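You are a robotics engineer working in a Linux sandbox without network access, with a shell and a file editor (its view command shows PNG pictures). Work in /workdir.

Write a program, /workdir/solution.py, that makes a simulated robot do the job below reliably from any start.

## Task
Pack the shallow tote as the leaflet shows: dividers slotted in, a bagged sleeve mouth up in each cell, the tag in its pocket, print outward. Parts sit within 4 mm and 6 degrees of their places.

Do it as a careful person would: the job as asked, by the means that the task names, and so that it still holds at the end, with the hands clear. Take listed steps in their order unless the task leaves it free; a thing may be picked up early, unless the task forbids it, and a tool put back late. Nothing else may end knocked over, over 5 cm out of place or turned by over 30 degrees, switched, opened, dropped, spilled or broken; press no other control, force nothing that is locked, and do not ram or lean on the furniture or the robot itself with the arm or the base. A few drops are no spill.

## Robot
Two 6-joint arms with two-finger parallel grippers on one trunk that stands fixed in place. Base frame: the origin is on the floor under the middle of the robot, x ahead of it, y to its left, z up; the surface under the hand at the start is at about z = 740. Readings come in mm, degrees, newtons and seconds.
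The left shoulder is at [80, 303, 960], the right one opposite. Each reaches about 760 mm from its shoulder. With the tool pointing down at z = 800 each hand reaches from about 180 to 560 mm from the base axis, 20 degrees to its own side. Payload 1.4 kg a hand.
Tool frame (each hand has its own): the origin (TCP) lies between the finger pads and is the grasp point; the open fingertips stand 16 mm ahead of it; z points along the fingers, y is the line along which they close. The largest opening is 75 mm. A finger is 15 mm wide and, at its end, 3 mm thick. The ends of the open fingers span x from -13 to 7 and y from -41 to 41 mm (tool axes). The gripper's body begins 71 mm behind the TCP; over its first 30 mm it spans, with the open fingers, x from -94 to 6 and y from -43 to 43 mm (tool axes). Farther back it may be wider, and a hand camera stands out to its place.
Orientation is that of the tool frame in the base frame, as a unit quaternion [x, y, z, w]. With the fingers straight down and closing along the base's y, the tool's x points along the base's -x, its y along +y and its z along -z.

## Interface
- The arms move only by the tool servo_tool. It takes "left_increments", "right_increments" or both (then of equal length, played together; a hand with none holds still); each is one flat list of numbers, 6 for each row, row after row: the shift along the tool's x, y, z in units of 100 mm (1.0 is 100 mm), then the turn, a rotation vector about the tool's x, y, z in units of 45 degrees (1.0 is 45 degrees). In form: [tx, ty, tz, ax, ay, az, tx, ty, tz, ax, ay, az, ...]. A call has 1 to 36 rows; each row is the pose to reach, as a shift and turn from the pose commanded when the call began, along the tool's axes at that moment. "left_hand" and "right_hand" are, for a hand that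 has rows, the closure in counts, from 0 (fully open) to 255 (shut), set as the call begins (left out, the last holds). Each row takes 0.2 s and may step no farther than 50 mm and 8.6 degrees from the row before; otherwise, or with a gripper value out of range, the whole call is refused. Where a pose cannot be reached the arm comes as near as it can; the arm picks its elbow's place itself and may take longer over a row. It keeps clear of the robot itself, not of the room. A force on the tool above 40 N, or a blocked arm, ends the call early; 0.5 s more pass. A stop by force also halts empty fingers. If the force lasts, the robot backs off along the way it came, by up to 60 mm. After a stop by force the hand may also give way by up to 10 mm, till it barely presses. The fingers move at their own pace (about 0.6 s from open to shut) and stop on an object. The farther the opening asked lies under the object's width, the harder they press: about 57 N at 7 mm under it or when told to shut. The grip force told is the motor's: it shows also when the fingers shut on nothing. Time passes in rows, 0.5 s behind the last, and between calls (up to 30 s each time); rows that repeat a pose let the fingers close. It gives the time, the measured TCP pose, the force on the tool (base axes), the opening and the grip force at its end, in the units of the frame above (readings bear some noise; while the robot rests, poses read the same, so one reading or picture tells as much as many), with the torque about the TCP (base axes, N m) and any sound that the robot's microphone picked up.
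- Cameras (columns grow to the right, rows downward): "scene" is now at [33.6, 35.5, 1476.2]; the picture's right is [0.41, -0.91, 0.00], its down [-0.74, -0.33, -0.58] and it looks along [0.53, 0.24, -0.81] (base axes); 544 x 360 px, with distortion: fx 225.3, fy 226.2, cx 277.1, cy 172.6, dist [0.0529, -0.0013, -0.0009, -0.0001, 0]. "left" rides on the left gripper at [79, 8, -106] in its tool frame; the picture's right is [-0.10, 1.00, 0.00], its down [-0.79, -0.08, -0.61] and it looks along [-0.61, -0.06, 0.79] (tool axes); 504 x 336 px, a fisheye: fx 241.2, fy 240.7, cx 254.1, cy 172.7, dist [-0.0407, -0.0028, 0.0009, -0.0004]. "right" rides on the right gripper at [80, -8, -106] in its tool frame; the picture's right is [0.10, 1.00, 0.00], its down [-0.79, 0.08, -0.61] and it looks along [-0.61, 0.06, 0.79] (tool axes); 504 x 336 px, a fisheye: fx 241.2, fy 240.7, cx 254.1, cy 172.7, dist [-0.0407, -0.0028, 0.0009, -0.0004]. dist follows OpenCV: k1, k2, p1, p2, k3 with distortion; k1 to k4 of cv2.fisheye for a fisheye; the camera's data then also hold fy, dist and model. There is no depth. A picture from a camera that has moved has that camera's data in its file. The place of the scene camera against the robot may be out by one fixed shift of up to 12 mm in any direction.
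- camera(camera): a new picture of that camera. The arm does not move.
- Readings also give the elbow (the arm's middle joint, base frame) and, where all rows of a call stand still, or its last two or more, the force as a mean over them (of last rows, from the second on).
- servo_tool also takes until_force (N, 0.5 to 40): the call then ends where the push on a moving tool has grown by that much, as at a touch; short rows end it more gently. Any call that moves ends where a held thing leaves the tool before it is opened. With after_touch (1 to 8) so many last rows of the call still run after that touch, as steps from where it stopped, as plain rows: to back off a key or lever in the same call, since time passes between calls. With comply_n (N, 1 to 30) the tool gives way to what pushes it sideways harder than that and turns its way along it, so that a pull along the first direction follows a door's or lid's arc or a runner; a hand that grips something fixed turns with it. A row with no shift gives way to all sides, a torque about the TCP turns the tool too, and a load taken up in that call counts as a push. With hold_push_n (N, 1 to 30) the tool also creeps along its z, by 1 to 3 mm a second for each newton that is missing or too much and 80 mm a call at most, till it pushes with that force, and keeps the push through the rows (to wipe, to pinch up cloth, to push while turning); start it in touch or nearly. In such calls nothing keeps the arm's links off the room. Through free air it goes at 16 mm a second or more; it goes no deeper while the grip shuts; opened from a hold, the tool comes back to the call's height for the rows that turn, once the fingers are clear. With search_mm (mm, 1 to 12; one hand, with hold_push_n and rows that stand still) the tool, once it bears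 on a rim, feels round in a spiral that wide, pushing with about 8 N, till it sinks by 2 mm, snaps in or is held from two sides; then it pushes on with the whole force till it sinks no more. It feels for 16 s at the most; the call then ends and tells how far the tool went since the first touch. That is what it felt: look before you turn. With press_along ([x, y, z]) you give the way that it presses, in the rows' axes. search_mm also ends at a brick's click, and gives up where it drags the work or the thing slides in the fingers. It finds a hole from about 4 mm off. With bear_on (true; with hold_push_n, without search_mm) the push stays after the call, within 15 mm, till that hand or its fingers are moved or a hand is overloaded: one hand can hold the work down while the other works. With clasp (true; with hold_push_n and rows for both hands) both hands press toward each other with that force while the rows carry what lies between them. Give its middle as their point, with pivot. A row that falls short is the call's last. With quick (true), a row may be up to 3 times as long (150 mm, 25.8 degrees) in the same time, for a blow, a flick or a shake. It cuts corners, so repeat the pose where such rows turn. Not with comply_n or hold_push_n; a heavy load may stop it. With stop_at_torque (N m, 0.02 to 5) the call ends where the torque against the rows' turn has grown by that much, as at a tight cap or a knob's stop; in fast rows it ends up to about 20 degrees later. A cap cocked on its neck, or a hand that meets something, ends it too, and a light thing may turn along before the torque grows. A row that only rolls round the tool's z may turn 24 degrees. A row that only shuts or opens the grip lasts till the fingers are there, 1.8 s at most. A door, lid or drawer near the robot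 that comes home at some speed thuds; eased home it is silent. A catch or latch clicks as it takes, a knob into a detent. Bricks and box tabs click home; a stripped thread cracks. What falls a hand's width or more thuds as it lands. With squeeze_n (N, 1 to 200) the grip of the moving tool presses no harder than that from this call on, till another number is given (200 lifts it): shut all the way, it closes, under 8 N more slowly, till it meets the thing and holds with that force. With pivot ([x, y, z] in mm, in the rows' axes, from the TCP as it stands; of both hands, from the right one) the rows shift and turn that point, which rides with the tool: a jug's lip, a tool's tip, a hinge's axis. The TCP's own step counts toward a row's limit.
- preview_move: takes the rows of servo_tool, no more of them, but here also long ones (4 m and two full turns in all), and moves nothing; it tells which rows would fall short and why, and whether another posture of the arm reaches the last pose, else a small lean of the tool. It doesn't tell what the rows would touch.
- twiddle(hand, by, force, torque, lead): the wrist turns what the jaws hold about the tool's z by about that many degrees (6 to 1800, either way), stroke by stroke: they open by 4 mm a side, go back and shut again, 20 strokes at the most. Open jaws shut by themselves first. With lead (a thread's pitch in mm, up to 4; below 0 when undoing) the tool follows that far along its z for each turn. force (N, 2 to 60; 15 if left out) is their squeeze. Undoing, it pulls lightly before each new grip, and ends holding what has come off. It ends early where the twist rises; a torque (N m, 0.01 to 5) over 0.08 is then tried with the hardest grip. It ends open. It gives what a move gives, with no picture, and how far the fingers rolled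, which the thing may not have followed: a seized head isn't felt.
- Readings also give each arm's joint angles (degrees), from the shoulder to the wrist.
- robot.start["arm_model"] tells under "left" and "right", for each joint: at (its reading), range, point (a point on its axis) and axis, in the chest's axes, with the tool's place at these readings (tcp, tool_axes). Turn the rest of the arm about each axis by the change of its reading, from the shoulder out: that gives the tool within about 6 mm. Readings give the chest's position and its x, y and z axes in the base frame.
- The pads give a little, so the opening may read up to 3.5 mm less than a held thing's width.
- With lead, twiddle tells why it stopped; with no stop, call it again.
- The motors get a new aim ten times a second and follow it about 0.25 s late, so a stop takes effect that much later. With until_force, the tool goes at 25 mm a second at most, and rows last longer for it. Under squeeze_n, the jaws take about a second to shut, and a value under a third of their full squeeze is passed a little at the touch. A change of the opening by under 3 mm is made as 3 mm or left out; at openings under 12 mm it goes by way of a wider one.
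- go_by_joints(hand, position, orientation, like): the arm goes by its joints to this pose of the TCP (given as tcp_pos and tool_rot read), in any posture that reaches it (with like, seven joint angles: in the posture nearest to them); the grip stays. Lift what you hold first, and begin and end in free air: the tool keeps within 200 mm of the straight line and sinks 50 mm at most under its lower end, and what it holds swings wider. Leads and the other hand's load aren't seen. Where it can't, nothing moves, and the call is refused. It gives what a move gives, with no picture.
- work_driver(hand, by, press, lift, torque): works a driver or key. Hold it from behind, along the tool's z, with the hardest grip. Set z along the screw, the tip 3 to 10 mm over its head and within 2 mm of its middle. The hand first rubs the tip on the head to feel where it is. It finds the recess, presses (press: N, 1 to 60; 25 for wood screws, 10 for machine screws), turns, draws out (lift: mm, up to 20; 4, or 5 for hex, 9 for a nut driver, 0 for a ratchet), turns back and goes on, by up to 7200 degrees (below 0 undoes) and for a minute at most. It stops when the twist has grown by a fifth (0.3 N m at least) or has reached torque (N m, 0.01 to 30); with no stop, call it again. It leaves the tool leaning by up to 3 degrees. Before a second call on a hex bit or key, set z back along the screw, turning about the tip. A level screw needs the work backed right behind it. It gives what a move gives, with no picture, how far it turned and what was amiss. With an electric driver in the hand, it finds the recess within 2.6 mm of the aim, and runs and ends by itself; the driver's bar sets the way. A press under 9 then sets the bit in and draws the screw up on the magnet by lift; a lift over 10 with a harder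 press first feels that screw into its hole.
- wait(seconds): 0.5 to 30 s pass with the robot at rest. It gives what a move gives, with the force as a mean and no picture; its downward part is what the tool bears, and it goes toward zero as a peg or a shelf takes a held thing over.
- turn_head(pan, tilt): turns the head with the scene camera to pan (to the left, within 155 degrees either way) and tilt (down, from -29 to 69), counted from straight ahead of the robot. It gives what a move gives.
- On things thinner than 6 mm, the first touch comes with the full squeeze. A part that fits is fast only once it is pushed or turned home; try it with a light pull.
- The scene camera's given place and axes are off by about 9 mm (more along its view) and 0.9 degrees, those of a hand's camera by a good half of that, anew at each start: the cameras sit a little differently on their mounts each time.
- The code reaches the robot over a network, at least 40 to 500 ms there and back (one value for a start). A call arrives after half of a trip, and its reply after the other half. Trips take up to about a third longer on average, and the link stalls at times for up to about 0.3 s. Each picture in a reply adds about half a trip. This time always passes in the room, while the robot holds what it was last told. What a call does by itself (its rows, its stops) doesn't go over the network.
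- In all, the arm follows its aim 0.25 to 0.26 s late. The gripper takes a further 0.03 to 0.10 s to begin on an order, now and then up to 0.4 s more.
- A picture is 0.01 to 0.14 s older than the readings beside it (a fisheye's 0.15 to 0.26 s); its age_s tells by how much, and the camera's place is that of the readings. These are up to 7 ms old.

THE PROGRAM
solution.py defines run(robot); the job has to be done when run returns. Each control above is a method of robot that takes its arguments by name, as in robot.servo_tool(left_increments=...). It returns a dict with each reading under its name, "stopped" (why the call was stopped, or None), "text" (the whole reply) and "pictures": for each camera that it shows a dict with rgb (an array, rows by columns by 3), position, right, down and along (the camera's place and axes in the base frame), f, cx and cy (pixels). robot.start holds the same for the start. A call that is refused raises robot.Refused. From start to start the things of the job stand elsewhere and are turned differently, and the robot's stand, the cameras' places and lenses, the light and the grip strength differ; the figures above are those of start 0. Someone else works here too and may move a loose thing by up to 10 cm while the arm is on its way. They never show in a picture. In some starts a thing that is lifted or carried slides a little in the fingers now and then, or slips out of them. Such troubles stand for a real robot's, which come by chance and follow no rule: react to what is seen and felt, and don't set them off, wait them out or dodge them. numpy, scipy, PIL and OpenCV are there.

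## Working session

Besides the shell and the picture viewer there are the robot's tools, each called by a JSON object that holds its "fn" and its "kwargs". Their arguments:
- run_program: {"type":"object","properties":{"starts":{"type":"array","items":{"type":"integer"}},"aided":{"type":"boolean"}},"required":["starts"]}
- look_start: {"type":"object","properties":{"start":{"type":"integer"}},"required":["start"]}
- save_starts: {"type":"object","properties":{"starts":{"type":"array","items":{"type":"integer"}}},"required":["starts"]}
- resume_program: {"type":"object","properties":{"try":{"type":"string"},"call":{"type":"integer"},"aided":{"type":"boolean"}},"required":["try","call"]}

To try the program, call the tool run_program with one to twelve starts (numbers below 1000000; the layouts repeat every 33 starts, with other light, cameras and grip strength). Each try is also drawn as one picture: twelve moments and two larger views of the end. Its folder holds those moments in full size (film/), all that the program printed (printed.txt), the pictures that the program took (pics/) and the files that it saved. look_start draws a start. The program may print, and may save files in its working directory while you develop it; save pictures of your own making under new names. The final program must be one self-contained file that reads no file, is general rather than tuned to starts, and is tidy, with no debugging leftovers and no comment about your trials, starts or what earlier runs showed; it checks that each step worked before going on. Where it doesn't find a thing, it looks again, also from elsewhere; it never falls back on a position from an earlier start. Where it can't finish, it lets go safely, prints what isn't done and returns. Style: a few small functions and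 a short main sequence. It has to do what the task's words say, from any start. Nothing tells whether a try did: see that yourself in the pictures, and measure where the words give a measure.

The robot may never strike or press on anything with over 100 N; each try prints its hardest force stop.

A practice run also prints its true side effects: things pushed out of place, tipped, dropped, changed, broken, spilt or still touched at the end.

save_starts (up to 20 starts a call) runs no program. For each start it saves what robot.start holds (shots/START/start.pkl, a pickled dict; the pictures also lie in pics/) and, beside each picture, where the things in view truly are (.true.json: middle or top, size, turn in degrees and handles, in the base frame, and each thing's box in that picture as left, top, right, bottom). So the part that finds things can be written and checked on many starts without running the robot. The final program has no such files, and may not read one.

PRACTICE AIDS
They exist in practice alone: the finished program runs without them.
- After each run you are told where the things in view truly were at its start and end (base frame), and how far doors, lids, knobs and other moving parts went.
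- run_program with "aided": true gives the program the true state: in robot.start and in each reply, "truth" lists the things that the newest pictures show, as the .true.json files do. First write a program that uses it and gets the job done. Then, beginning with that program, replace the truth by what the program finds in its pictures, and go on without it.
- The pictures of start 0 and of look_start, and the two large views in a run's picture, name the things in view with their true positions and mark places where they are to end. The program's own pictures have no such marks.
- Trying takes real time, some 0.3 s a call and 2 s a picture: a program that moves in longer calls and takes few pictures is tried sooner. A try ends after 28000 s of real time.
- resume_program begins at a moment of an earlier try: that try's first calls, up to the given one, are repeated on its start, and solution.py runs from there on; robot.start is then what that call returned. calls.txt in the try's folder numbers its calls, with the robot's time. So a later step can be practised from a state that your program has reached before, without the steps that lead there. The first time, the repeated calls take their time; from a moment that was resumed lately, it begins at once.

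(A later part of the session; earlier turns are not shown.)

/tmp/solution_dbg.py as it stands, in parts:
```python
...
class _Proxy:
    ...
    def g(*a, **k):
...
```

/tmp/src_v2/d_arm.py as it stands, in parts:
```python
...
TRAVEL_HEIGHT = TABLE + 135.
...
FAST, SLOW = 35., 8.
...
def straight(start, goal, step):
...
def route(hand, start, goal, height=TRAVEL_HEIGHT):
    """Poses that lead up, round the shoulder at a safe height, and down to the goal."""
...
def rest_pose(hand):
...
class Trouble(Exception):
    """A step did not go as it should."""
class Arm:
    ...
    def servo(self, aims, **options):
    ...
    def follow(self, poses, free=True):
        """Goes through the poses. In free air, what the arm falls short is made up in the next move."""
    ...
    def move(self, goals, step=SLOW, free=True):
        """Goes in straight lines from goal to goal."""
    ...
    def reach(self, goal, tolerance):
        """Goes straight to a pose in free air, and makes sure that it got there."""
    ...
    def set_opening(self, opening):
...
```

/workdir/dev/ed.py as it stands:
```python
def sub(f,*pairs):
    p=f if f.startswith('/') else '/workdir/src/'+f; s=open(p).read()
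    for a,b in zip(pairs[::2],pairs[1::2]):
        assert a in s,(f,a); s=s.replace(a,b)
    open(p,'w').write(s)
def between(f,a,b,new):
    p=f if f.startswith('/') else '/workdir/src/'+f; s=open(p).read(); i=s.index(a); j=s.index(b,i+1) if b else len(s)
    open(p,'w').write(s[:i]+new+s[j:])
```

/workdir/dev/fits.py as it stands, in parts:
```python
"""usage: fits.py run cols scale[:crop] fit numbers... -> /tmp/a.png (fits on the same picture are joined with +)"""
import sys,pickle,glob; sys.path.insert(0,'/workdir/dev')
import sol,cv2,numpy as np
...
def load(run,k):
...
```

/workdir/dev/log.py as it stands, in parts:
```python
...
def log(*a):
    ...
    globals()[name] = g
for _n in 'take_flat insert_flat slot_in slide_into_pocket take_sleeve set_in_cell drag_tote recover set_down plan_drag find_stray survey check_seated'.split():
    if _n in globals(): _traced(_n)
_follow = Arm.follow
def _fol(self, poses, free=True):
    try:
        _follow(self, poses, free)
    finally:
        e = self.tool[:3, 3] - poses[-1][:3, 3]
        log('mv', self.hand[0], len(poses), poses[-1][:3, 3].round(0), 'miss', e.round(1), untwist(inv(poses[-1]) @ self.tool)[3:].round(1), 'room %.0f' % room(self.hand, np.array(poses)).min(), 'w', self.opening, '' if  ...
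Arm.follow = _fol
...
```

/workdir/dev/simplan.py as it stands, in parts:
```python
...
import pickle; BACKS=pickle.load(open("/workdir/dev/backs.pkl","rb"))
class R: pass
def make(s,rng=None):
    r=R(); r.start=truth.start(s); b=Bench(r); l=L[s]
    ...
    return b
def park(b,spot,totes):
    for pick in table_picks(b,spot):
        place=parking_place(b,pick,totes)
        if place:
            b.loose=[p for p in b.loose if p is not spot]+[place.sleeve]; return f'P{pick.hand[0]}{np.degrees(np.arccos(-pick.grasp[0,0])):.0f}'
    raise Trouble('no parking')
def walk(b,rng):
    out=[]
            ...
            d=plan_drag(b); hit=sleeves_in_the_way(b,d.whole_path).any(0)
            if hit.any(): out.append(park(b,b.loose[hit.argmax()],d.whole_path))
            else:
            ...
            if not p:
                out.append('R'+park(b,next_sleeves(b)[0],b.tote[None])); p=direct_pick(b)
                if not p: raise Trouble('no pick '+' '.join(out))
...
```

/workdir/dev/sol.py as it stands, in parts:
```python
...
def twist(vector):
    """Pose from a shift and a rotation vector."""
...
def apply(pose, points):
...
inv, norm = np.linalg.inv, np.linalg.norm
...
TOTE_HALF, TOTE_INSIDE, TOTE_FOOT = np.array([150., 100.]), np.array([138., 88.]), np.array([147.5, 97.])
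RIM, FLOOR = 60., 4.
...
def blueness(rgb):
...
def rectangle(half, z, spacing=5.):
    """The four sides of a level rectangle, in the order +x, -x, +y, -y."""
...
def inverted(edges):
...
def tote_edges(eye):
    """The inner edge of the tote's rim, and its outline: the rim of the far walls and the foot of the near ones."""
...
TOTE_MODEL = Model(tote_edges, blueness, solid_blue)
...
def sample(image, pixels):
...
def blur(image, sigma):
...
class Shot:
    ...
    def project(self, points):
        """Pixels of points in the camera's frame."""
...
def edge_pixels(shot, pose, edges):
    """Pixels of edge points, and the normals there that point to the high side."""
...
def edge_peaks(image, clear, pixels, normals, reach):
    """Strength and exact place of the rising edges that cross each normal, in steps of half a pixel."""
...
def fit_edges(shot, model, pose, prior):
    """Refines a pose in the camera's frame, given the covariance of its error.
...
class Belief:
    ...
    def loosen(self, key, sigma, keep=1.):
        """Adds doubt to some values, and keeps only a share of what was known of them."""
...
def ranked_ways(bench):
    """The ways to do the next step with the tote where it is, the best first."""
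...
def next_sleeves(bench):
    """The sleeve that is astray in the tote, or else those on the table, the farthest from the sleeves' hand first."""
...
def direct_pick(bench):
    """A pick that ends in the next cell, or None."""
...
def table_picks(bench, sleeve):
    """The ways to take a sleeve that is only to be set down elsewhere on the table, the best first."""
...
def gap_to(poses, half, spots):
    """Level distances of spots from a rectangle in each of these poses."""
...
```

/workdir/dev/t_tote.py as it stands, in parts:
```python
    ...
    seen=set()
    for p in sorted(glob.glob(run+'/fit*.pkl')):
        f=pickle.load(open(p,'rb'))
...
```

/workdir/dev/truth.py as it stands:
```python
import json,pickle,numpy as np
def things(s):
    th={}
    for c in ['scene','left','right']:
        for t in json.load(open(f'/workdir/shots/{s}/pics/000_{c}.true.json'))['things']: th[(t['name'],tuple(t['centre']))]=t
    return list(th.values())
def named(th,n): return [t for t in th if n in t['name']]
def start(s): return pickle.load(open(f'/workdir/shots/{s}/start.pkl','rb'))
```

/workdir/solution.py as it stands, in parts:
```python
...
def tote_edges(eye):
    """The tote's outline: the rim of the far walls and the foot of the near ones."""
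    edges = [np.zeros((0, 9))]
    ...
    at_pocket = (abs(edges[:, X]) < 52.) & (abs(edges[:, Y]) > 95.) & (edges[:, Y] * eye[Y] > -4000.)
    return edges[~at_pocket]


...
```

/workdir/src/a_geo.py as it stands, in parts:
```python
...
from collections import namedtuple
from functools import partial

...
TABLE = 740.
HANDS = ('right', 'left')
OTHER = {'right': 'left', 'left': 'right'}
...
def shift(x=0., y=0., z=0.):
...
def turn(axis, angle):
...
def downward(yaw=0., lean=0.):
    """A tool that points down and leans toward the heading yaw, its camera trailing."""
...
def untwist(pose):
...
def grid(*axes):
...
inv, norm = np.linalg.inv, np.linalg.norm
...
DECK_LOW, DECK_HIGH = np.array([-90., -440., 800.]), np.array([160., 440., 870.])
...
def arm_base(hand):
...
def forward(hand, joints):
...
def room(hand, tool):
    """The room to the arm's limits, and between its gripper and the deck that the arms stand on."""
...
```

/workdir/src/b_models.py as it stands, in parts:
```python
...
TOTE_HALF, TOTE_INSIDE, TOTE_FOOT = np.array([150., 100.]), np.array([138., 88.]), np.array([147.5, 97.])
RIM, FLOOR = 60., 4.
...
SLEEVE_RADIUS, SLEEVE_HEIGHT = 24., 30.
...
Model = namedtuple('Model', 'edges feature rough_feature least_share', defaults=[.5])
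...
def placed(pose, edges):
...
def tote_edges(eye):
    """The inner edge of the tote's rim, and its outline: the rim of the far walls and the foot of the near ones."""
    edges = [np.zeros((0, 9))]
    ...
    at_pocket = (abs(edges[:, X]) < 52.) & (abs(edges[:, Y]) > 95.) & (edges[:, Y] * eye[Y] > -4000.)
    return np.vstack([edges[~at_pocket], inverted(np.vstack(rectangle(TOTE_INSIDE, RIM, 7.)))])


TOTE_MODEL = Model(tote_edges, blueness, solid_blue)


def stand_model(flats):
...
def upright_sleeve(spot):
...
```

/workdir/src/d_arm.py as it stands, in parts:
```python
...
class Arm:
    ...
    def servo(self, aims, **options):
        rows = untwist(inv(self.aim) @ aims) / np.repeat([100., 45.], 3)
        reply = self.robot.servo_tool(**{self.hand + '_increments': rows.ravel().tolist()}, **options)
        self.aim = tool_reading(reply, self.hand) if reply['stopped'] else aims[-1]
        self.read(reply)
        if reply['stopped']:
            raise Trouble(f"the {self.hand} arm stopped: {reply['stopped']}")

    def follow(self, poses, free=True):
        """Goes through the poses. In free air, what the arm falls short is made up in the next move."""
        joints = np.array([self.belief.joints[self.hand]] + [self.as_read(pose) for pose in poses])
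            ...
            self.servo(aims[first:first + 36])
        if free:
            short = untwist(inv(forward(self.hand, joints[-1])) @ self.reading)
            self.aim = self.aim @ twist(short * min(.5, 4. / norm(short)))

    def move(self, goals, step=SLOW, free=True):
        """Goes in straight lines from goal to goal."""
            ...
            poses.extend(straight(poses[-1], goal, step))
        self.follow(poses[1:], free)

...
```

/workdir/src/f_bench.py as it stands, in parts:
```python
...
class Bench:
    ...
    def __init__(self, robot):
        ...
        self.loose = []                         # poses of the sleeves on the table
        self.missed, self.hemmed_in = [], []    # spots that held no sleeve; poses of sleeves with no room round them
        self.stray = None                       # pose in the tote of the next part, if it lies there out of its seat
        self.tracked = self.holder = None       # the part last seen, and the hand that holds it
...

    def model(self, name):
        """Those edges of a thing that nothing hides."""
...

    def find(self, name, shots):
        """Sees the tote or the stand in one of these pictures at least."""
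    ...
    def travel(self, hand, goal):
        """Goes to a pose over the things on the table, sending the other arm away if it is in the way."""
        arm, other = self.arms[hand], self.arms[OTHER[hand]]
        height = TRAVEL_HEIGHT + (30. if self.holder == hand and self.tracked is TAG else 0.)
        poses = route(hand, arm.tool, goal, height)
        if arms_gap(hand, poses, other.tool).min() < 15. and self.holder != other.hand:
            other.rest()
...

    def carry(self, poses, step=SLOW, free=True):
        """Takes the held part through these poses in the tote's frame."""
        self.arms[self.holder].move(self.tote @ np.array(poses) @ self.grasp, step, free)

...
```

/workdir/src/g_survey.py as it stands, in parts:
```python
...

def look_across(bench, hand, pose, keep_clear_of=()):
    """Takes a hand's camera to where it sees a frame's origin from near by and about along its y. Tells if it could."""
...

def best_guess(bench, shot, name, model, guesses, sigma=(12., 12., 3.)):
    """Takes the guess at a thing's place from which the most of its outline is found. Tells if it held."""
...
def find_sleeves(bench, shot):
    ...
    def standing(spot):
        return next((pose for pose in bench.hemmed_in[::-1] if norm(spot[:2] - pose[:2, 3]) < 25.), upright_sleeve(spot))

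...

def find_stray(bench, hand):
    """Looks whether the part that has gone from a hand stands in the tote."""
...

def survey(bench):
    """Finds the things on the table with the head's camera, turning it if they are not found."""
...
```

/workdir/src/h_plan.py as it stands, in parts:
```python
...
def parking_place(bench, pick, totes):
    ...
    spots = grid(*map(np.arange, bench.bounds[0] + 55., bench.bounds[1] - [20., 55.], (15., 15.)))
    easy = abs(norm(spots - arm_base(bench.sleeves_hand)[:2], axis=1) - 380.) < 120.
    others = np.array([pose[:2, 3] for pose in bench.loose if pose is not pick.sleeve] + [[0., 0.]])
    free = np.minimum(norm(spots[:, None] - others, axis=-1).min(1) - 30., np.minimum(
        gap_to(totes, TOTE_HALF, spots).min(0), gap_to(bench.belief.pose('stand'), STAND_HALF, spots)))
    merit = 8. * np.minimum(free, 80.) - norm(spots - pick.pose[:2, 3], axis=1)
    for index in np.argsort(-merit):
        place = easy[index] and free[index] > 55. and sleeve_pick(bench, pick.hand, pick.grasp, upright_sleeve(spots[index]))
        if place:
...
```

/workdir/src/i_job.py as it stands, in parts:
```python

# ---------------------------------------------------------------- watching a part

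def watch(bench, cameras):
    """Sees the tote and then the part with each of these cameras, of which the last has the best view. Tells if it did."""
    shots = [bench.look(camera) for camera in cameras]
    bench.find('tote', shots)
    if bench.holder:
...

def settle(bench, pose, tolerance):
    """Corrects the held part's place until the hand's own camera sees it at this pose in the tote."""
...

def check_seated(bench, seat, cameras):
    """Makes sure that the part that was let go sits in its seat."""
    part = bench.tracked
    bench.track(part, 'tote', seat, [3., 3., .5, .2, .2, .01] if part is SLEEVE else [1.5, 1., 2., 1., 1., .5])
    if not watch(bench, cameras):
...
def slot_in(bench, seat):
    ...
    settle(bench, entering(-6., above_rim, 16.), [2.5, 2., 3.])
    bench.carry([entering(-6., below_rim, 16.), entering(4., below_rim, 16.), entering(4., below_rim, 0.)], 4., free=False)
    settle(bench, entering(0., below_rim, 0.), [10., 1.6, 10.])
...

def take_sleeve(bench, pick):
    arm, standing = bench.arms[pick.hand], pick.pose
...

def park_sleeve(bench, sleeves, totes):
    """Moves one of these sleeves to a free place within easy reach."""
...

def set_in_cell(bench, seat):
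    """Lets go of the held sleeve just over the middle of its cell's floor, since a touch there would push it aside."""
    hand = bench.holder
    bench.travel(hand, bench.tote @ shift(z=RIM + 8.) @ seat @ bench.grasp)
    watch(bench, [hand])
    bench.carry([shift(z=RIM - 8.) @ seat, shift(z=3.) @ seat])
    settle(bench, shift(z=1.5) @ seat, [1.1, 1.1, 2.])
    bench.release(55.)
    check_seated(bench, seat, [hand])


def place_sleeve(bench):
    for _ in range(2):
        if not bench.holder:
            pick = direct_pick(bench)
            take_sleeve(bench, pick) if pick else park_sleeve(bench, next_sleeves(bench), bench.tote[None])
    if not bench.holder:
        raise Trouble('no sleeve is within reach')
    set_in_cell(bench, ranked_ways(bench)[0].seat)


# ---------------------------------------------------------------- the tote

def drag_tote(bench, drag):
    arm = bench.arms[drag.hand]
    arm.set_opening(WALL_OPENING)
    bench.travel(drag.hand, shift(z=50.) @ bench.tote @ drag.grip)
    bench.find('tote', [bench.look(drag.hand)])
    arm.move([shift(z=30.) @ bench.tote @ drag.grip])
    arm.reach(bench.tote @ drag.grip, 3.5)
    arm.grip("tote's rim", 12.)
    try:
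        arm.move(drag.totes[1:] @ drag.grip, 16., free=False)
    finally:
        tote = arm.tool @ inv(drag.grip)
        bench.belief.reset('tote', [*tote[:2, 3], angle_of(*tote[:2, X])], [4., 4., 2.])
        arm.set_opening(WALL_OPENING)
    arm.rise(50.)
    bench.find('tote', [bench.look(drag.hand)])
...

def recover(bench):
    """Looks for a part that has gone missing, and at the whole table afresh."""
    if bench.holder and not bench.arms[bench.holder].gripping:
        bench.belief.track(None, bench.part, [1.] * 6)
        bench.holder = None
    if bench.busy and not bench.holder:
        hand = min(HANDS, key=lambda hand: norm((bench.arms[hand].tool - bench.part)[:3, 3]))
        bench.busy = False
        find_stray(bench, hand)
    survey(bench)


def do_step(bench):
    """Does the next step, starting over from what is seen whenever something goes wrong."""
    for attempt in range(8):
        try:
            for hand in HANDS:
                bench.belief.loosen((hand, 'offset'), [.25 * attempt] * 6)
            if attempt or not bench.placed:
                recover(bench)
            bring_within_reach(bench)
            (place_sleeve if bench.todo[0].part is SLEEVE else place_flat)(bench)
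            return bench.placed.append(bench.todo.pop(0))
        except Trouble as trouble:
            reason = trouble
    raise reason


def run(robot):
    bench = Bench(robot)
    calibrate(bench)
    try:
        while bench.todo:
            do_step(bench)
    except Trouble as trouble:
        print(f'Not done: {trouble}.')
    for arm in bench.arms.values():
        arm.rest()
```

```bash
cd /workdir; cat > /tmp/t2.py <<'E'
import sys,pickle,glob,time; sys.path.insert(0,'/workdir/dev')
import sol; from sol import *
import fits
np.set_printoptions(precision=2,suppress=True,linewidth=200)
def te(eye):
    e=tote_edges(eye); return e[~((e[:,2]==RIM)&(abs(e[:,0])<=138.01)&(abs(e[:,1])<=88.01))]
OLD=TOTE_MODEL._replace(edges=te)
inner=inverted(np.vstack(rectangle(TOTE_INSIDE,RIM,7.)))
rows=[]
for run in sorted(glob.glob('/workdir/runs/01[06]*')):
    seen=set()
    for p in sorted(glob.glob(run+'/fit*.pkl')):
        f=pickle.load(open(p,'rb'))
        if f['name']!='tote' or not f['n'] or f['n'] in seen or not f['ok']: continue
        k=int(p[-7:-4]); f,sh,_=fits.load(run,k)
        seen.add(f['n']); true=f['pose']@twist(f['fit'][0])
        ref=fit_edges(sh,OLD,true,np.diag([1,1,1,.2,.2,.2])**2)
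        if ref.share<.8 or np.sqrt(np.trace(ref.spread[:3,:3]))>.8: continue
        true=true@twist(ref.offset); eye=inv(true)[:3,3]
        px,n=edge_pixels(sh,true,inner); ok=sample(sh.clear,px)>.99
        if ok.sum()<10: continue
        scale=((sh.project(apply(true,inner[:,:3]+inner[:,6:]))-px)*n).sum(1)
        im=blur(blueness(sh.rgb),.6)
        st,pl=edge_peaks(im,sh.clear,px,n,3); st2,pl2=edge_peaks(-im,sh.clear,px,n,3)
        j=st.argmax(1); a=np.arange(len(px))
        near=((eye-inner[:,:3])*inner[:,6:]).sum(1)>0   # eye on the outer side of this edge
        for i in np.flatnonzero(ok): rows.append([int(run[-11:].strip('/')[:3])*100+int(run.split('start')[1]),sh.camera=='scene',near[i],st[i,j[i]],pl[i,j[i]],pl[i,j[i]]/scale[i],st2[i].max(),scale[i]])
R=np.array(rows)
for r in np.unique(R[:,0]):
  for sc in (0,1):
    for near in (0,1):
        q=R[(R[:,0]==r)&(R[:,1]==sc)&(R[:,2]==near)]; g=q[q[:,3]>0]
        if len(g): print(int(r),'scene' if sc else 'hand ','near' if near else 'far ',len(q),'found %.2f'%(len(g)/len(q)),'opp %.2f'%(q[:,6]>q[:,3]).mean(),'str',np.percentile(g[:,3],[25,50,75]),'px',np.percentile(g[:,4],[25,50,75]),'mm',np.percentile(g[:,5],[25,50,75]))
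E
python /tmp/t2.py
```

```text
1000 hand  far  2213 found 0.79 opp 0.14 str [14.03 22.81 36.16] px [-0.47 -0.1   0.18] mm [-1.13 -0.19  0.24]
1000 hand  near 861 found 0.73 opp 0.06 str [22.   35.19 53.08] px [-0.14  0.46  1.2 ] mm [-0.16  0.39  0.9 ]
1002 hand  far  2795 found 0.60 opp 0.12 str [14.56 21.2  26.4 ] px [-0.5  -0.1   0.19] mm [-1.12 -0.15  0.24]
1002 hand  near 1072 found 0.94 opp 0.01 str [16.81 26.16 39.08] px [0.04 0.55 1.  ] mm [0.03 0.47 1.11]
1009 hand  far  2298 found 0.76 opp 0.03 str [17.24 23.75 31.08] px [0.   0.14 0.28] mm [0.   0.18 0.34]
1009 hand  near 777 found 0.93 opp 0.03 str [29.47 37.57 47.51] px [-0.12  0.18  0.52] mm [-0.11  0.15  0.43]
1014 hand  far  3329 found 0.72 opp 0.13 str [15.76 23.09 31.05] px [-0.21  0.04  0.23] mm [-0.44  0.05  0.3 ]
1014 hand  near 1096 found 0.92 opp 0.04 str [23.14 38.85 50.58] px [-0.08  0.9   1.52] mm [-0.06  0.69  1.31]
1600 hand  far  2841 found 0.80 opp 0.10 str [17.12 25.58 32.89] px [-0.33  0.01  0.22] mm [-0.77  0.01  0.25]
1600 hand  near 1178 found 0.92 opp 0.04 str [25.36 37.88 49.75] px [-1.04 -0.05  0.87] mm [-0.76 -0.04  0.66]
1602 hand  far  3249 found 0.57 opp 0.12 str [12.68 18.98 24.9 ] px [-0.45  0.01  0.36] mm [-0.97  0.01  0.47]
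1602 hand  near 1570 found 0.97 opp 0.00 str [17.56 25.61 35.97] px [-0.47  0.14  0.81] mm [-0.38  0.13  0.65]
1609 hand  far  10076 found 0.75 opp 0.01 str [12.69 19.23 25.97] px [-0.02  0.17  0.36] mm [-0.02  0.19  0.35]
1609 hand  near 2797 found 0.97 opp 0.00 str [21.28 29.57 39.56] px [-0.56 -0.25 -0.  ] mm [-0.63 -0.3  -0.  ]
```

```bash
cd /workdir; cat dev/hist.py | head -30; python dev/hist.py runs/016_start0 | tail -25; grep -n -A28 "== set_in_cell" runs/016_start0/log.txt | sed -n 1,64p | cut -c1-170
```

```text
"""true places of the parts in the tote's frame whenever they change. usage: hist.py run"""
import sys,pickle,glob; sys.path.insert(0,'/workdir/dev')
from sol import *
import fits
run=fits.find(sys.argv[1]); last={}
for p in sorted(glob.glob(run+'/shot*.pkl'),key=lambda p:int(p.split('shot')[-1][:-4])):
    cam,pic,tr=pickle.load(open(p,'rb')); to=[t for t in tr if 'blue tote' in t['name']]
    if not to: continue
    T=on_table([*to[0]['centre'][:2],to[0]['yaw']])@shift(0,4.); out=[]
    now=(*to[0]['centre'][:2],to[0]['yaw'])
    if last.get('tote')!=now: out.append('TOTE %s'%(now,)); last['tote']=now
    for k,(part,seat) in enumerate(STEPS):
        for t in tr:
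            if part.name in t['name'] and 'stand' not in t['name']:
                d=apply(inv(T),t['centre'])-(seat@shift(z=-part.size[Z]/2))[:3,3]
                if norm(d[:2])<25 and d[2]<3:
                    if k not in last or norm(last[k]-d)>1.1: out.append('%d:%s'%(k,d.round(1).tolist())); last[k]=d
    if out: print(p.split('shot')[-1][:-4],' '.join(out))
047 TOTE (417.0, 90.0, -78.0)
051 0:[-1.3, -0.6, 0.0]
075 TOTE (416.0, 90.0, -78.0)
077 0:[-0.1, 0.1, 0.0] 1:[-1.1, 0.3, 1.0]
082 1:[0.1, 1.1, 0.0]
105 2:[-0.4, 1.5, 0.0]
131 3:[-0.7, -0.1, 1.0]
149 4:[-1.5, -1.5, 0.0]
151 4:[0.4, -1.9, 1.0]
155 4:[1.6, -1.2, 0.0]
172 5:[-0.8, -3.2, 0.0]
176 5:[0.3, -2.4, 0.0]
193 6:[-1.2, -2.4, 1.0]
203 6:[-0.2, -2.6, 0.0]
216 7:[-2.2, -2.7, 0.0]
218 7:[-3.4, -3.4, 0.0]
224 7:[-2.2, -2.7, 0.0]
239 7:[-0.3, -3.1, 1.0]
249 7:[-0.1, -2.1, 0.0]
267 8:[-1.6, 0.6, 1.0]
284 9:[-1.7, 0.1, 0.0]
303 10:[-1.7, -2.3, 0.0]
337 11:[-3.5, -1.3, 1.0]
347 11:[-2.5, -1.5, 0.0]
389 12:[-1.4, 0.3, 0.0]
226:[145 t232] == set_in_cell step 4
227-[146 t236] mv l 18 [435 201 843] miss [-4.6 5.1 -4.3] [0.5 0.9 -0.7] room 28 w 47.1 
228-[147 t236] f114 l tote ok 129 1.00/1.00 [0.5 0.2 0.1 0 -0.2 0] m1.1 [412.2 89.9 -78.7]
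229-[147 t236] f115 l part ok 72 0.97/0.90 [-0.8 0.2 -0.4 0.2 -0.5 0] m0.8 seat [-8.5 -2.8 63.8 -0.4 0.5 0.3] err [0 1 0] tilt 1/1
230-[148 t239] mv l 9 [435 201 778] miss [-1 -0.2 -2.9] [0.4 0.2 -0.3] room 141 w 47.1 
231-[149 t239] f116 l tote ok 97 0.97/0.94 [2.4 0.3 0.5 0.1 -0.2 0] m2.1 [412.2 89.6 -78.6]
232-[149 t239] f117 l part FAIL 13 1.00/1.00 [0 0 0.1 0 0 0] m0.1 seat [-3.6 -1.5 0 -0.3 0.4 0.1] err [-1 0 0] tilt 1/1
233-[149 t239] f118 l part FAIL 11 1.00/1.00 [-0.1 0 0.2 0 0.3 0] m0.1 seat [-3.6 -1.5 0 -0.3 0.4 0.1] err [-1 0 0] tilt 1/1
234-[149 t239] f119 l part FAIL 13 1.00/1.00 [0 0 0.1 0 0 0] m0.1 seat [-3.6 -1.5 0 -0.3 0.4 0.1] err [-1 0 0] tilt 1/1
235-[150 t241] mv l 1 [435 200 777] miss [-1.2 -0.1 -1.3] [0.4 0.2 0.1] room 156 w 47.1 
236-[151 t241] f120 l tote ok 98 0.98/0.96 [1.3 -0.4 0.1 0 -0.1 -0.1] m1.4 [412.2 89.3 -78.6]
237-[151 t241] f121 l part ok 15 1.00/1.00 [0 0 0.1 0 0.1 0] m0.1 seat [-2.5 -1.7 0.1 -0.2 0.4 -0.1] err [-2 1 -1] tilt 1/0
238-[152 t242] mv l 1 [435 200 777] miss [-0.4 0.2 -1] [0.2 0.2 -0.1] room 156 w 47.1 
239-[153 t242] f122 l tote ok 96 0.96/0.92 [0.4 0 0.4 0 0 0] m0.6 [412.2 89.2 -78.6]
240-[153 t242] f123 l part ok 17 1.00/1.00 [-0.1 0 0.1 0 0.1 0] m0.1 seat [-1.7 -1.3 0.3 -0.1 0.4 -0.1] err [-1 1 -1] tilt 1/0
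241-[154 t244] mv l 1 [435 200 777] miss [-0.2 0.5 -1.3] [0.2 0 -0.1] room 156 w 47.1 
242-[155 t244] f124 l tote ok 97 0.96/0.92 [-0.1 0.7 0.1 0 0 0.1] m0.8 [412.2 89.3 -78.5]
243-[155 t244] f125 l part ok 16 1.00/1.00 [-0.1 0 0.1 0 0.1 0] m0.1 seat [-1.2 -1.6 0.1 -0.2 0.2 -0.1] err [-2 1 0] tilt 1/0
244-[156 t245] mv l 1 [435 200 777] miss [-0.3 0.2 -1.5] [0.1 0.1 0.1] room 156 w 47.1 
245-[157 t246] grip left 58.0 57.9
246-[158 t248] mv l 7 [438 199 832] miss [3.1 -0.5 2.8] [-0.9 -0.7 0.2] room 145 w 57.9 c
247-[158 t248] == check_seated step 4
248-[159 t248] f126 l tote ok 127 1.00/1.00 [-1.5 0.1 -0.3 0 0 0] m1.7 [412 89.9 -78.6]
249-[159 t248] f127 l part ok 45 0.88/0.81 [0 -1.5 -0.1 0 0 0] m0.5 seat [0 -1.5 -0.1 0 0 0] err [-1 1 0] tilt 0/0
250-[159 t248] == take_sleeve step 5
251-[160 t249] grip left 70.0 69.9
252-[161 t253] mv l 13 [576 346 832] miss [2.3 -1.6 9.9] [0.5 -1.3 -0.3] room 54 w 69.9 
253-[162 t253] f128 l part ok 95 0.95/0.94 [-9.9 0.3 -2.8 0.1 0.1 0] m1.7 at [567.3 346.2 768.8] err [-7 3 -1] tilt 0/0
254-[163 t256] mv l 7 [567 346 793] miss [2.5 0.6 4.3] [-0.1 -1 0] room 70 w 69.9 
--
259:[167 t260] == set_in_cell step 5
260-[168 t267] mv r 31 [135 -580 990] miss [-1.1 -0.5 0.1] [-0.2 -0.3 0.4] room 48 w 14.1 
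261-[169 t271] mv l 14 [449 132 845] miss [-1.9 -0.1 -4] [0.4 1.1 -0.7] room 62 w 46.8 
262-[170 t271] f130 l tote ok 89 1.00/1.00 [1.8 -0.4 0.7 0 -0.3 -0.1] m1.3 [412 89.6 -78.6]
263-[170 t271] f131 l part ok 65 0.88/0.80 [0.1 0.1 -0.1 0.1 -0.6 0] m0.5 seat [-3 -2.1 63.5 -0.4 0.7 0.5] err [0 0 0] tilt 1/1
264-[171 t274] mv l 9 [449 132 780] miss [-1.2 -0.3 -2.6] [0.5 0.2 0] room 139 w 46.8 
265-[172 t274] f132 l tote ok 70 1.00/1.00 [0.8 -0.1 0.3 0 -0.1 0] m0.8 [411.9 89.6 -78.6]
266-[172 t274] f133 l part ok 29 0.97/0.96 [-0.3 0 0.1 0 -0.2 0] m0.3 seat [-2.3 -2.2 0 -0.3 0.1 -0.2] err [0 1 0] tilt 1/0
267-[173 t275] mv l 1 [449 131 779] miss [-1.5 -0.1 -1.1] [0.3 0.2 0.1] room 151 w 46.8 
268-[174 t275] f134 l tote ok 70 1.00/1.00 [0.5 0 0.3 0 -0.1 -0.1] m0.6 [411.8 89.5 -78.6]
269-[174 t275] f135 l part ok 30 1.00/1.00 [-0.1 0 0.1 0 0 0] m0.1 seat [-2.2 -2.2 0.1 -0.1 0.3 -0.1] err [0 1 0] tilt 1/0
270-[175 t277] mv l 1 [449 131 778] miss [-0.6 0.4 -1.1] [0.1 0 -0.3] room 151 w 46.8 
271-[176 t277] f136 l tote ok 71 1.00/1.00 [0.4 0.2 0.2 0 -0.1 0] m0.5 [411.8 89.5 -78.6]
272-[176 t277] f137 l part ok 29 1.00/1.00 [-0.1 0 0.1 0 0 0] m0.1 seat [-2.1 -1.4 0.1 -0.1 0.1 0.2] err [-1 1 0] tilt 1/0
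273-[177 t278] mv l 1 [449 131 778] miss [-0.8 0.4 -1.1] [0.1 0 0] room 152 w 46.8 
274-[178 t278] f138 l tote ok 70 1.00/1.00 [0.5 0 0.4 0 -0.1 0] m0.6 [411.7 89.5 -78.6]
275-[178 t278] f139 l part ok 29 1.00/1.00 [-0.1 0 0.1 0 0 0] m0.0 seat [-2.3 -1.4 0.2 0 0.1 -0.1] err [-1 1 0] tilt 1/0
276-[179 t280] mv l 1 [449 131 778] miss [-0.8 0.6 -1.2] [0.1 0 0] room 152 w 46.8 
277-[180 t280] grip left 58.0 57.9
278-[181 t283] mv l 7 [449 132 833] miss [2.3 -1 3.5] [-0.6 -0.9 0.5] room 139 w 57.9 c
279-[181 t283] == check_seated step 5
280-[182 t283] f140 l tote ok 86 1.00/1.00 [0.3 0.8 0.3 0.1 -0.1 0.1] m0.6 [411.9 89.5 -78.6]
281-[182 t283] f141 l part ok 67 0.91/0.84 [-1.8 -1.5 -0.4 0 0.1 0] m1.1 seat [-1.8 -1.5 -0.3 0 0 0] err [-1 1 0] tilt 0/0
282-[182 t283] == take_sleeve step 6
283-[183 t284] grip left 70.0 69.9
284-[184 t288] mv l 15 [532 480 832] miss [7.2 -3.1 6.8] [1.2 -1 0.1] room 66 w 69.9 
285-[185 t288] f142 l part ok 83 0.84/0.80 [-15 2 -2.4 0.2 0.1 0] m2.1 at [518.4 478.1 769] err [-7 3 -1] tilt 0/0
286-[186 t291] mv l 7 [518 478 793] miss [2.3 -0.6 0.6] [0.3 -0.4 -0.3] room 79 w 69.9 
287-[187 t291] f143 l part ok 79 0.78/0.74 [-0.9 1.4 -0.5 0.3 -0.1 0.1] m1.3 at [517.6 478.6 768.7] err [-7 4 -1] tilt 0/1
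--
290:[189 t294] == set_in_cell step 6
291-[190 t298] mv l 17 [463 64 843] miss [-5.6 2.8 -5.6] [0.3 1.3 -0.3] room 79 w 46.8 
292-[191 t298] f144 l tote ok 63 1.00/1.00 [0.9 0.7 1 0.1 -0.2 0.1] m1.0 [412.2 89.2 -78.6]
293-[191 t298] f145 l part ok 70 0.95/0.94 [-0.9 0.2 -6.3 0.1 -1.4 0] m2.7 seat [-7.6 -5.4 54.9 -0.2 0.2 0] err [0 1 0] tilt 1/0
```

```bash
cd /workdir; python - <<'E'
import sys,re; sys.path.insert(0,'dev')
from ed import *
# --- tote: outline first, inner rim as a second observation
sub('b_models.py','''"""The inner edge of the tote's rim, and its outline: the rim of the far walls and the foot of the near ones."""''','''"""The tote's outline: the rim of the far walls and the foot of the near ones."""''',
'''    return np.vstack([edges[~at_pocket], inverted(np.vstack(rectangle(TOTE_INSIDE, RIM, 7.)))])
''','''    return edges[~at_pocket]
''',
'''TOTE_MODEL = Model(tote_edges, blueness, solid_blue)
''','''TOTE_MODEL = Model(tote_edges, blueness, solid_blue)
INNER_RIM_MODEL = Model(lambda eye: inverted(np.vstack(rectangle(TOTE_INSIDE, RIM, 7.))), blueness, blueness)
''')
between('f_bench.py','    def model(self, name):','    def find(self, name, shots):','''    def visible(self, name, model):
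        """A thing's model, less the edges that something hides."""
        pose, blocks = self.belief.pose(name), self.blocks() + [block(np.eye(4), DECK_LOW, DECK_HIGH)]
        if self.holder and name != 'part':
            blocks.append(part_block(self.tracked, self.part))

        def edges(eye):
            rows = model.edges(eye)
            return rows[~hidden(blocks, apply(pose, eye), apply(pose, rows[:, :3]))]

        return model._replace(edges=edges)

    def see(self, shot, name, lenient=True):
        """Finds a thing about where it was. A hand's camera may also allow for a shift of it, or for play in the arm."""
        if name == 'part':
            model, doubts = self.tracked.model, [(name, 5. * SLIDE if self.holder else [10., 10., 1., 1., 1., 0.])]
        else:
            model = TOTE_MODEL if name == 'tote' else stand_model(self.in_stand)
            doubts = [(name, [8., 8., 3.]), ((shot.camera, 'play'), [.6] * 6)]
        observe = partial(self.belief.observe, shot, name, self.visible(name, model))
        seen = observe() or lenient and shot.camera in HANDS and observe(doubts=doubts) or name == 'part' and observe(evenness=0.)
        if seen and name == 'tote' and shot.camera in HANDS:
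            self.belief.observe(shot, name, self.visible(name, INNER_RIM_MODEL), evenness=0.)
        return seen

''')
sub('f_bench.py','''        self.missed, self.hemmed_in = [], []    # spots that held no sleeve; poses of sleeves with no room round them
''','''        self.missed, self.sighted = [], []      # spots that held no sleeve; poses of sleeves as seen from near by
''','def carry(self, poses, step=SLOW, free=True):','def carry(self, poses, step=SLOW, learn=.5):','self.grasp, step, free)','self.grasp, step, learn)')
sub('g_survey.py','bench.hemmed_in','bench.sighted')
sub('d_arm.py','''    def follow(self, poses, free=True):
        """Goes through the poses. In free air, what the arm falls short is made up in the next move."""''','''    def follow(self, poses, learn=.5):
        """Goes through the poses. A share of what the arm falls short is made up in later moves: give 0 where it touches."""''',
'''        if free:
            short = untwist(inv(forward(self.hand, joints[-1])) @ self.reading)
            self.aim = self.aim @ twist(short * min(.5, 4. / norm(short)))
''','''        short = untwist(inv(forward(self.hand, joints[-1])) @ self.reading)
        self.aim = self.aim @ twist(short * min(learn, 4. / (norm(short) + 1e-9)))
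''','def move(self, goals, step=SLOW, free=True):','def move(self, goals, step=SLOW, learn=.5):','self.follow(poses[1:], free)','self.follow(poses[1:], learn)','free=False','learn=0.')
sub('i_job.py','free=False','learn=0.')
sub('/workdir/dev/log.py','def _fol(self, poses, free=True):','def _fol(self, poses, learn=.5):','_follow(self, poses, free)','_follow(self, poses, learn)',"'' if free else 'c'","'' if learn else 'c'","survey check_seated'","survey check_seated check_sleeves'")

between('g_survey.py','def look_across(','def best_guess(','''def look_across(bench, hand, pose, keep_clear_of=(), angles=(30., 40., 50.), distances=(300., 360., 420., 480.)):
    """Takes a hand's camera to where it sees a frame's origin from near by and about along its y. Tells if it could."""
    heading, angle, distance = grid(np.arange(0., 360., 10.), angles, distances).T
    sight = downward(heading, angle)[:, :3, Z]
    eyes = pose[:3, 3] - distance[:, None] * sight
    tools = shift(*eyes.T) @ downward(heading, angle - 18.) @ shift(*-bench.belief.mount[hand][:3, 3])
    others = np.array([bench.arms[OTHER[hand]].tool, *keep_clear_of])
    usable = (room(hand, tools) > 15.) & (norm(eyes[:, :2], axis=1) > 200.) & (eyes[:, X] > 100.)
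    usable &= arms_gap(hand, tools[:, None], others).min(1) > 25.
    for index in np.argsort(-(abs(sight @ pose[:3, Y]) + .2) / distance):
        if usable[index] and arms_gap(hand, route(hand, bench.arms[hand].tool, tools[index]), others[0]).min() > 15.:
            bench.travel(hand, tools[index])
            return True
    return False


def look_down_on(bench, point):
    """A picture of a point in the tote, taken from above by the nearer hand."""
    hand = min(HANDS, key=lambda hand: norm(point - arm_base(hand)))
    bench.travel(OTHER[hand], rest_pose(OTHER[hand]))
    if not look_across(bench, hand, shift(*point) @ turn(X, 90.), (), (10., 20., 30., 40.), (235., 270., 320., 400.)):
        raise Trouble('the tote is too far off to look into')
    shot = bench.look(hand)
    bench.find('tote', [shot])
    return shot


''')
between('g_survey.py','def find_stray(','def survey(','''def find_stray(bench):
    """Looks whether the part that has gone from a hand stands in the tote."""
    part, lost = bench.tracked, bench.part
    if gap_to(bench.tote, TOTE_HALF, lost[None, :3, 3])[0] < 60.:
        shot = look_down_on(bench, np.r_[lost[:2, 3], TABLE + SLEEVE_HEIGHT])
        seats = [step.seat @ shift(y=y) for step in bench.todo if step.part is part for y in (0., -12., 12.)]
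        bench.track(part, 'tote', np.eye(4), [1.] * 6)
        if best_guess(bench, shot, 'part', part.model, untwist(np.array(seats)), [6., 6., 2., 2., 2., .5]):
            bench.stray = inv(bench.tote) @ bench.part


''')
sub('f_bench.py','''        arm, other = self.arms[hand], self.arms[OTHER[hand]]
        height''','''        arm, other = self.arms[hand], self.arms[OTHER[hand]]
        if norm(untwist(inv(goal) @ arm.tool)) < 15. and goal[Z, 3] > TRAVEL_HEIGHT:
            return
        height''')

between('i_job.py','def settle(','def check_seated(','''def settle(bench, pose, tolerance, lift=0.):
    """Brings the held part to this pose in the tote, coming down anew by lift, until the hand's camera sees it there."""
    for _ in range(4):
        bench.find('tote', [bench.look(bench.holder)])
        if (misplacement(bench, pose) < tolerance).all():
            break
        bench.carry([shift(z=lift) @ pose, pose] if lift else [pose], learn=.8 if lift else .5)


''')
between('i_job.py','def take_sleeve(','def park_sleeve(','''def sight_sleeve(bench, shot, pick):
    """The pose to pick a sleeve at, as seen in a picture from near by."""
    if not bench.see(shot, 'part'):
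        bench.missed.append(pick.pose[:2, 3])
        bench.busy, bench.stray = bench.stray is not None, None
        raise Trouble('a sleeve is not where it was')
    standing = shift(*(bench.part - pick.pose)[:3, 3]) @ pick.pose
    bench.sighted.append(upright_sleeve(standing[:2, 3]))
    if bench.stray is not None:
        bench.stray = inv(bench.tote) @ standing
    if clearance(standing @ pick.grasp, pick.opening, bench.blocks()) < 1.:
        raise Trouble('there is no room for the fingers round a sleeve')
    return standing


def take_sleeve(bench, pick):
    arm = bench.arms[pick.hand]
    arm.set_opening(pick.opening)
    bench.travel(pick.hand, shift(z=60.) @ pick.pose @ pick.grasp)
    shot = bench.look(pick.hand)
    if gap_to(bench.tote, TOTE_HALF, pick.pose[None, :3, 3])[0] < 90.:
        bench.see(shot, 'tote', lenient=False)
    bench.loose = [pose for pose in bench.loose if pose is not pick.sleeve]
    bench.track(SLEEVE, None, pick.pose, [8., 8., 1.5, .5, .5, .01])
    arm.reach(shift(z=22.) @ sight_sleeve(bench, shot, pick) @ pick.grasp, 5.)
    standing = sight_sleeve(bench, bench.look(pick.hand), pick)
    arm.reach(standing @ pick.grasp, 2.5)
    bench.close_on(pick.hand, SLEEVE, standing, pick.grasp)


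''')
between('i_job.py','def set_in_cell(','# ---------------------------------------------------------------- the tote','''def set_in_cell(bench, seat):
    """Lets go of the held sleeve just over the middle of its cell's floor, since a touch there would push it aside."""
    hand, hovering = bench.holder, shift(z=2.8) @ seat
    bench.travel(hand, bench.tote @ shift(z=RIM + 8.) @ seat @ bench.grasp)
    watch(bench, [hand])
    bench.carry([shift(z=RIM - 8.) @ seat, shift(z=2.) @ hovering], learn=.8)
    watch(bench, [hand])
    settle(bench, hovering, [1., 1., 2.2], lift=9.)
    bench.release(55.)
    check_seated(bench, seat, [hand])


def place_sleeve(bench):
    if not bench.holder and not direct_pick(bench):
        park_sleeve(bench, next_sleeves(bench), bench.tote[None])
    if not bench.holder:
        pick = direct_pick(bench)
        if not pick:
            raise Trouble('no sleeve is within reach')
        take_sleeve(bench, pick)
    set_in_cell(bench, ranked_ways(bench)[0].seat)


def check_sleeves(bench, tolerance):
    """Looks at the sleeves in the tote from above, and makes one that has shifted the next step."""
    steps = [step for step in bench.placed if step.part is SLEEVE]
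    for x in sorted({step.seat[X, 3] for step in steps}):
        shot = look_down_on(bench, apply(bench.tote, [x, 0., FLOOR + SLEEVE_HEIGHT]))
        for step in (step for step in steps if step.seat[X, 3] == x):
            bench.placed = [other for other in bench.placed if other is not step]
            bench.track(SLEEVE, 'tote', step.seat, SEATED_SLEEVE)
            if bench.see(shot, 'part') and norm(misplacement(bench, step.seat)) > tolerance:
                bench.stray = inv(bench.tote) @ bench.part
                return bench.todo.insert(0, step)
            bench.placed.append(step)


''')
sub('i_job.py',"[3., 3., .5, .2, .2, .01] if part is SLEEVE else [1.5, 1., 2., 1., 1., .5])","SEATED_SLEEVE if part is SLEEVE else SEATED_FLAT)",
'''# ---------------------------------------------------------------- watching a part

''','''# ---------------------------------------------------------------- watching a part

SEATED_SLEEVE, SEATED_FLAT = [3., 3., .5, .2, .2, .01], [1.5, 1., 2., 1., 1., .5]


''')
between('i_job.py','def recover(','', '''def recover(bench):
    """Looks for a part that has gone missing, and at the whole table afresh."""
    if bench.holder and not bench.arms[bench.holder].gripping:
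        bench.belief.track(None, bench.part, [1.] * 6)
        bench.holder = None
    survey(bench)
    if bench.busy and not bench.holder:
        find_stray(bench)
        bench.busy = False
        survey(bench)


def next_step(bench):
    """Puts the next part in its place. The sleeves are checked before and after the tag goes in."""
    if bench.todo:
        bring_within_reach(bench)
    if not bench.holder and all(step.part is TAG for step in bench.todo):
        check_sleeves(bench, 2.7 if bench.todo else 3.6)
    if bench.todo:
        bring_within_reach(bench)
        (place_sleeve if bench.todo[0].part is SLEEVE else place_flat)(bench)
        bench.placed.append(bench.todo.pop(0))
        return True


def persist(bench, action):
    """Does something, starting over from what is seen whenever it goes wrong."""
    for attempt in range(8):
        try:
            for hand in HANDS:
                bench.belief.loosen((hand, 'offset'), [.25 * attempt] * 6)
            if attempt:
                recover(bench)
            return action(bench)
        except Trouble as trouble:
            reason = trouble
    raise reason


def let_go(bench):
    """Lowers what a hand still holds until it touches, opens the hand, and takes both arms away."""
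    if bench.holder:
        arm = bench.arms[bench.holder]
        with suppress(Trouble):
            lowered = shift(z=TABLE + bench.tracked.size[Z] - bench.part[Z, 3]) @ arm.aim
            arm.servo(straight(arm.aim, lowered, SLOW), until_force=10.)
        with suppress(Trouble):
            bench.release(60.)
    for hand in HANDS:
        with suppress(Trouble):
            bench.travel(hand, rest_pose(hand))


def run(robot):
    bench = Bench(robot)
    calibrate(bench)
    try:
        persist(bench, survey)
        for _ in range(len(STEPS) + 10):
            if not persist(bench, next_step):
                break
    except Trouble as trouble:
        print(f'Stopped: {trouble}.')
    let_go(bench)
    if bench.todo:
        print('Not in place:', ', '.join(step.part.name for step in bench.todo))
''')
sub('a_geo.py','from functools import partial','from contextlib import suppress\nfrom functools import partial')
sub('d_arm.py','''        reply = self.robot.servo_tool(**{self.hand + '_increments': rows.ravel().tolist()}, **options)
''','''        try:
            reply = self.robot.servo_tool(**{self.hand + '_increments': rows.ravel().tolist()}, **options)
        except self.robot.Refused as refusal:
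            raise Trouble(f'a move was refused: {refusal}') from refusal
''')
E
python dev/build.py log.py; (python dev/simplan.py 0 17 > /tmp/o1 & python dev/simplan.py 17 33 > /tmp/o2; wait); cat /tmp/o1 /tmp/o2 | cut -c1-220
```

```text
0 Pl0 Dl16(-120,-60,112) f f f f s s s s s s s RPl44 s f 2s
1 f f f f s s s s s s s s f 0s
2 Dr2(-15,-15,8) f f f Pl0 Dl11(-30,60,-75) f s s s s s s RPl51 s RPl51 s f 3s
3 F Pl0 Dr4(-30,-30,22) f f f s s s s s s s RPl35 s f 2s
4 F f Pr25 Dr5(-15,0,30) f f s s s s s s s s f 2s
5 f f f Pl17 Pl0 Dl10(-60,135,-68) f s s s s s s s RPl44 s f 3s
6 F f f Pl17 Dr3(-15,-30,8) f s s s s s s s RPl17 s Dl9(-75,0,-60) f 2s
7 f f f f s s Dr8(-30,45,-52) s s s S s RPl51 s f 1s
8 f f Dr4(0,15,22) f f s s s s s s s S f 1s
9 f f f f s s Pl0 Dr6(-45,60,-38) s s s S s RPr17 S f 2s
10 Pl9 Dr9(-120,0,0) f f f f s s s s s s s RPl35 s Dr7(30,-30,-45) f 2s
11 Pl9 Dr4(-45,-45,15) f f f f s s s s s s RPl44 s RPl35 s f 2s
12 f f Dl14(-45,30,98) f f s s s s s s s s f 1s
13 f f f Pl0 Pl0 Pl0 Dr14(-45,120,-98) f s s s s s s RPl35 s RPl35 s f 4s
14 FAIL at 4: no parking tote [531. -31.  88.] loose [[440.0, 281.0], [634.0, 306.0], [685.0, 395.0], [526.0, 302.0], [399.0, 461.0], [449.0, 190.0], [505.0, 410.0], [385.0, 365.0]] 2s
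15 f f f f s s s s s s s RPl17 S f 0s
16 f f f Pl0 Dl10(-120,75,-68) f s s s s s s RPl44 s RPl35 s f 2s
17 f f f f s s s s s S s RPl35 s f 0s
18 f f f f s s Pl0 Dr6(-75,75,22) s s s s S RPl35 s f 2s
19 f Dr4(45,-30,22) f f f s s s s s s s s Dl11(-15,-15,-75) f 2s
20 f f f Pl0 Pl9 Pl0 Dr10(-30,135,-22) f s s s s s s s s f 4s
21 f f Pl0 Dr4(-45,-15,0) f f s s s s s s RPl44 s RPl35 s f 2s
22 Pl0 Dr10(-135,-45,22) f f f f s s s s s RPl51 s RPl44 s RPl44 s f 2s
23 F f Dr3(30,-15,-15) f f s s s s s s s s Dl9(0,90,-60) F 2s
24 f f f f S s s Pl17 Dr5(-45,15,30) s s s RPl35 S RPl17 s f 2s
25 f f Dr2(-15,0,-8) f f s s s s s s s s Dr3(-15,-15,15) f 2s
26 f f f f s s s Dr4(-45,45,0) s s s s s f 1s
27 Dr4(-45,45,-15) f f f f s s s s s s RPl51 s RPl35 s Dr9(15,-45,-60) f 1s
28 f f f Pl0 Dr8(-105,0,-15) f s s s s s s s s f 2s
29 f f Dr8(-75,60,52) f f s s s s s s s s f 1s
30 F f f f s s s s s s RPl44 s RPl35 s f 0s
31 F f f f s s s s s s s RPl35 s Dl11(0,0,75) F 1s
32 Dr6(-75,-30,22) f f f f s s Pl9 Dr5(-45,60,-15) s s s s RPl51 s RPl35 s f 3s
```

```bash
cd /workdir; python - <<'E'
import sys; sys.path.insert(0,'dev')
from ed import *
sub('/workdir/dev/simplan.py','''def park(b,spot,totes):
    for pick in table_picks(b,spot):
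''','''def park(b,spots,totes):
  for spot in spots:
    for pick in table_picks(b,spot):
''',"    raise Trouble('no parking')","  raise Trouble('no parking '+' '.join(OUT)+str([(p[:2,3].round(),len(table_picks(b,p))) for p in spots]))",
"park(b,b.loose[hit.argmax()],","park(b,[p for p,h in zip(b.loose,hit) if h],","next_sleeves(b)[0],","next_sleeves(b),","    out=[]\n","    out=OUT; out.clear()\n","class R: pass","class R: pass\nOUT=[]")
E
python dev/simplan.py 14 15
```

```text
14 FAIL at 4: no parking f f f f Pl9 Pl0[(array([449., 190.]), 10)] tote [531. -31.  88.] loose [[440.0, 281.0], [634.0, 306.0], [685.0, 395.0], [526.0, 302.0], [399.0, 461.0], [449.0, 190.0], [505.0, 410.0], [385.0, 365.0]] 2s
```

```bash
cd /workdir; python - <<'E'
import sys; sys.path.insert(0,'dev')
from ed import *
sub('h_plan.py','''    easy = abs(norm(spots - arm_base(bench.sleeves_hand)[:2], axis=1) - 380.) < 120.
''','''    awkward = np.maximum(abs(norm(spots - arm_base(bench.sleeves_hand)[:2], axis=1) - 380.) - 120., 0.)
''','''    merit = 8. * np.minimum(free, 80.) - norm(spots - pick.pose[:2, 3], axis=1)
''','''    merit = 8. * np.minimum(free, 80.) - 10. * awkward - norm(spots - pick.pose[:2, 3], axis=1)
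''','easy[index] and free[index] > 55.','awkward[index] < 70. and free[index] > 45.')
E
python dev/build.py log.py; (for s in 1 2; do python dev/simplan.py 0 33 $s; done > /tmp/o1 & (python dev/simplan.py 0 33; python dev/simplan.py 0 33 3) > /tmp/o2; wait); cat /tmp/o1 /tmp/o2 | grep -c . ; cat /tmp/o1 /tmp/o2 | grep FAIL| cut -c1-400; grep "^14" /tmp/o1 /tmp/o2
```

```text
132
/tmp/o1:14 Pl0 Pl9 Dr8(-105,0,-8) f f f f s s s s Pl0 Dr6(-15,75,8) s s s RPl44 s Dr12(60,0,-82) f 4s
/tmp/o1:14 Pl0 Pl9 Dr7(-90,-30,-8) f f f f ! Pl0 Dr5(-45,60,8) s s s s s s s RPl44 s Dr12(60,0,-82) f 5s
/tmp/o2:14 f f f f Pl9 Pl0 Pl9 Dr7(-75,90,-8) s s s s s s s RPl44 s Dr10(45,0,-68) f 4s
/tmp/o2:14 Pl0 Pl9 Dr8(-105,-15,0) f f f f s s s s Dr5(-15,60,0) s s s RPl44 s Dr11(60,0,-75) f 4s
```

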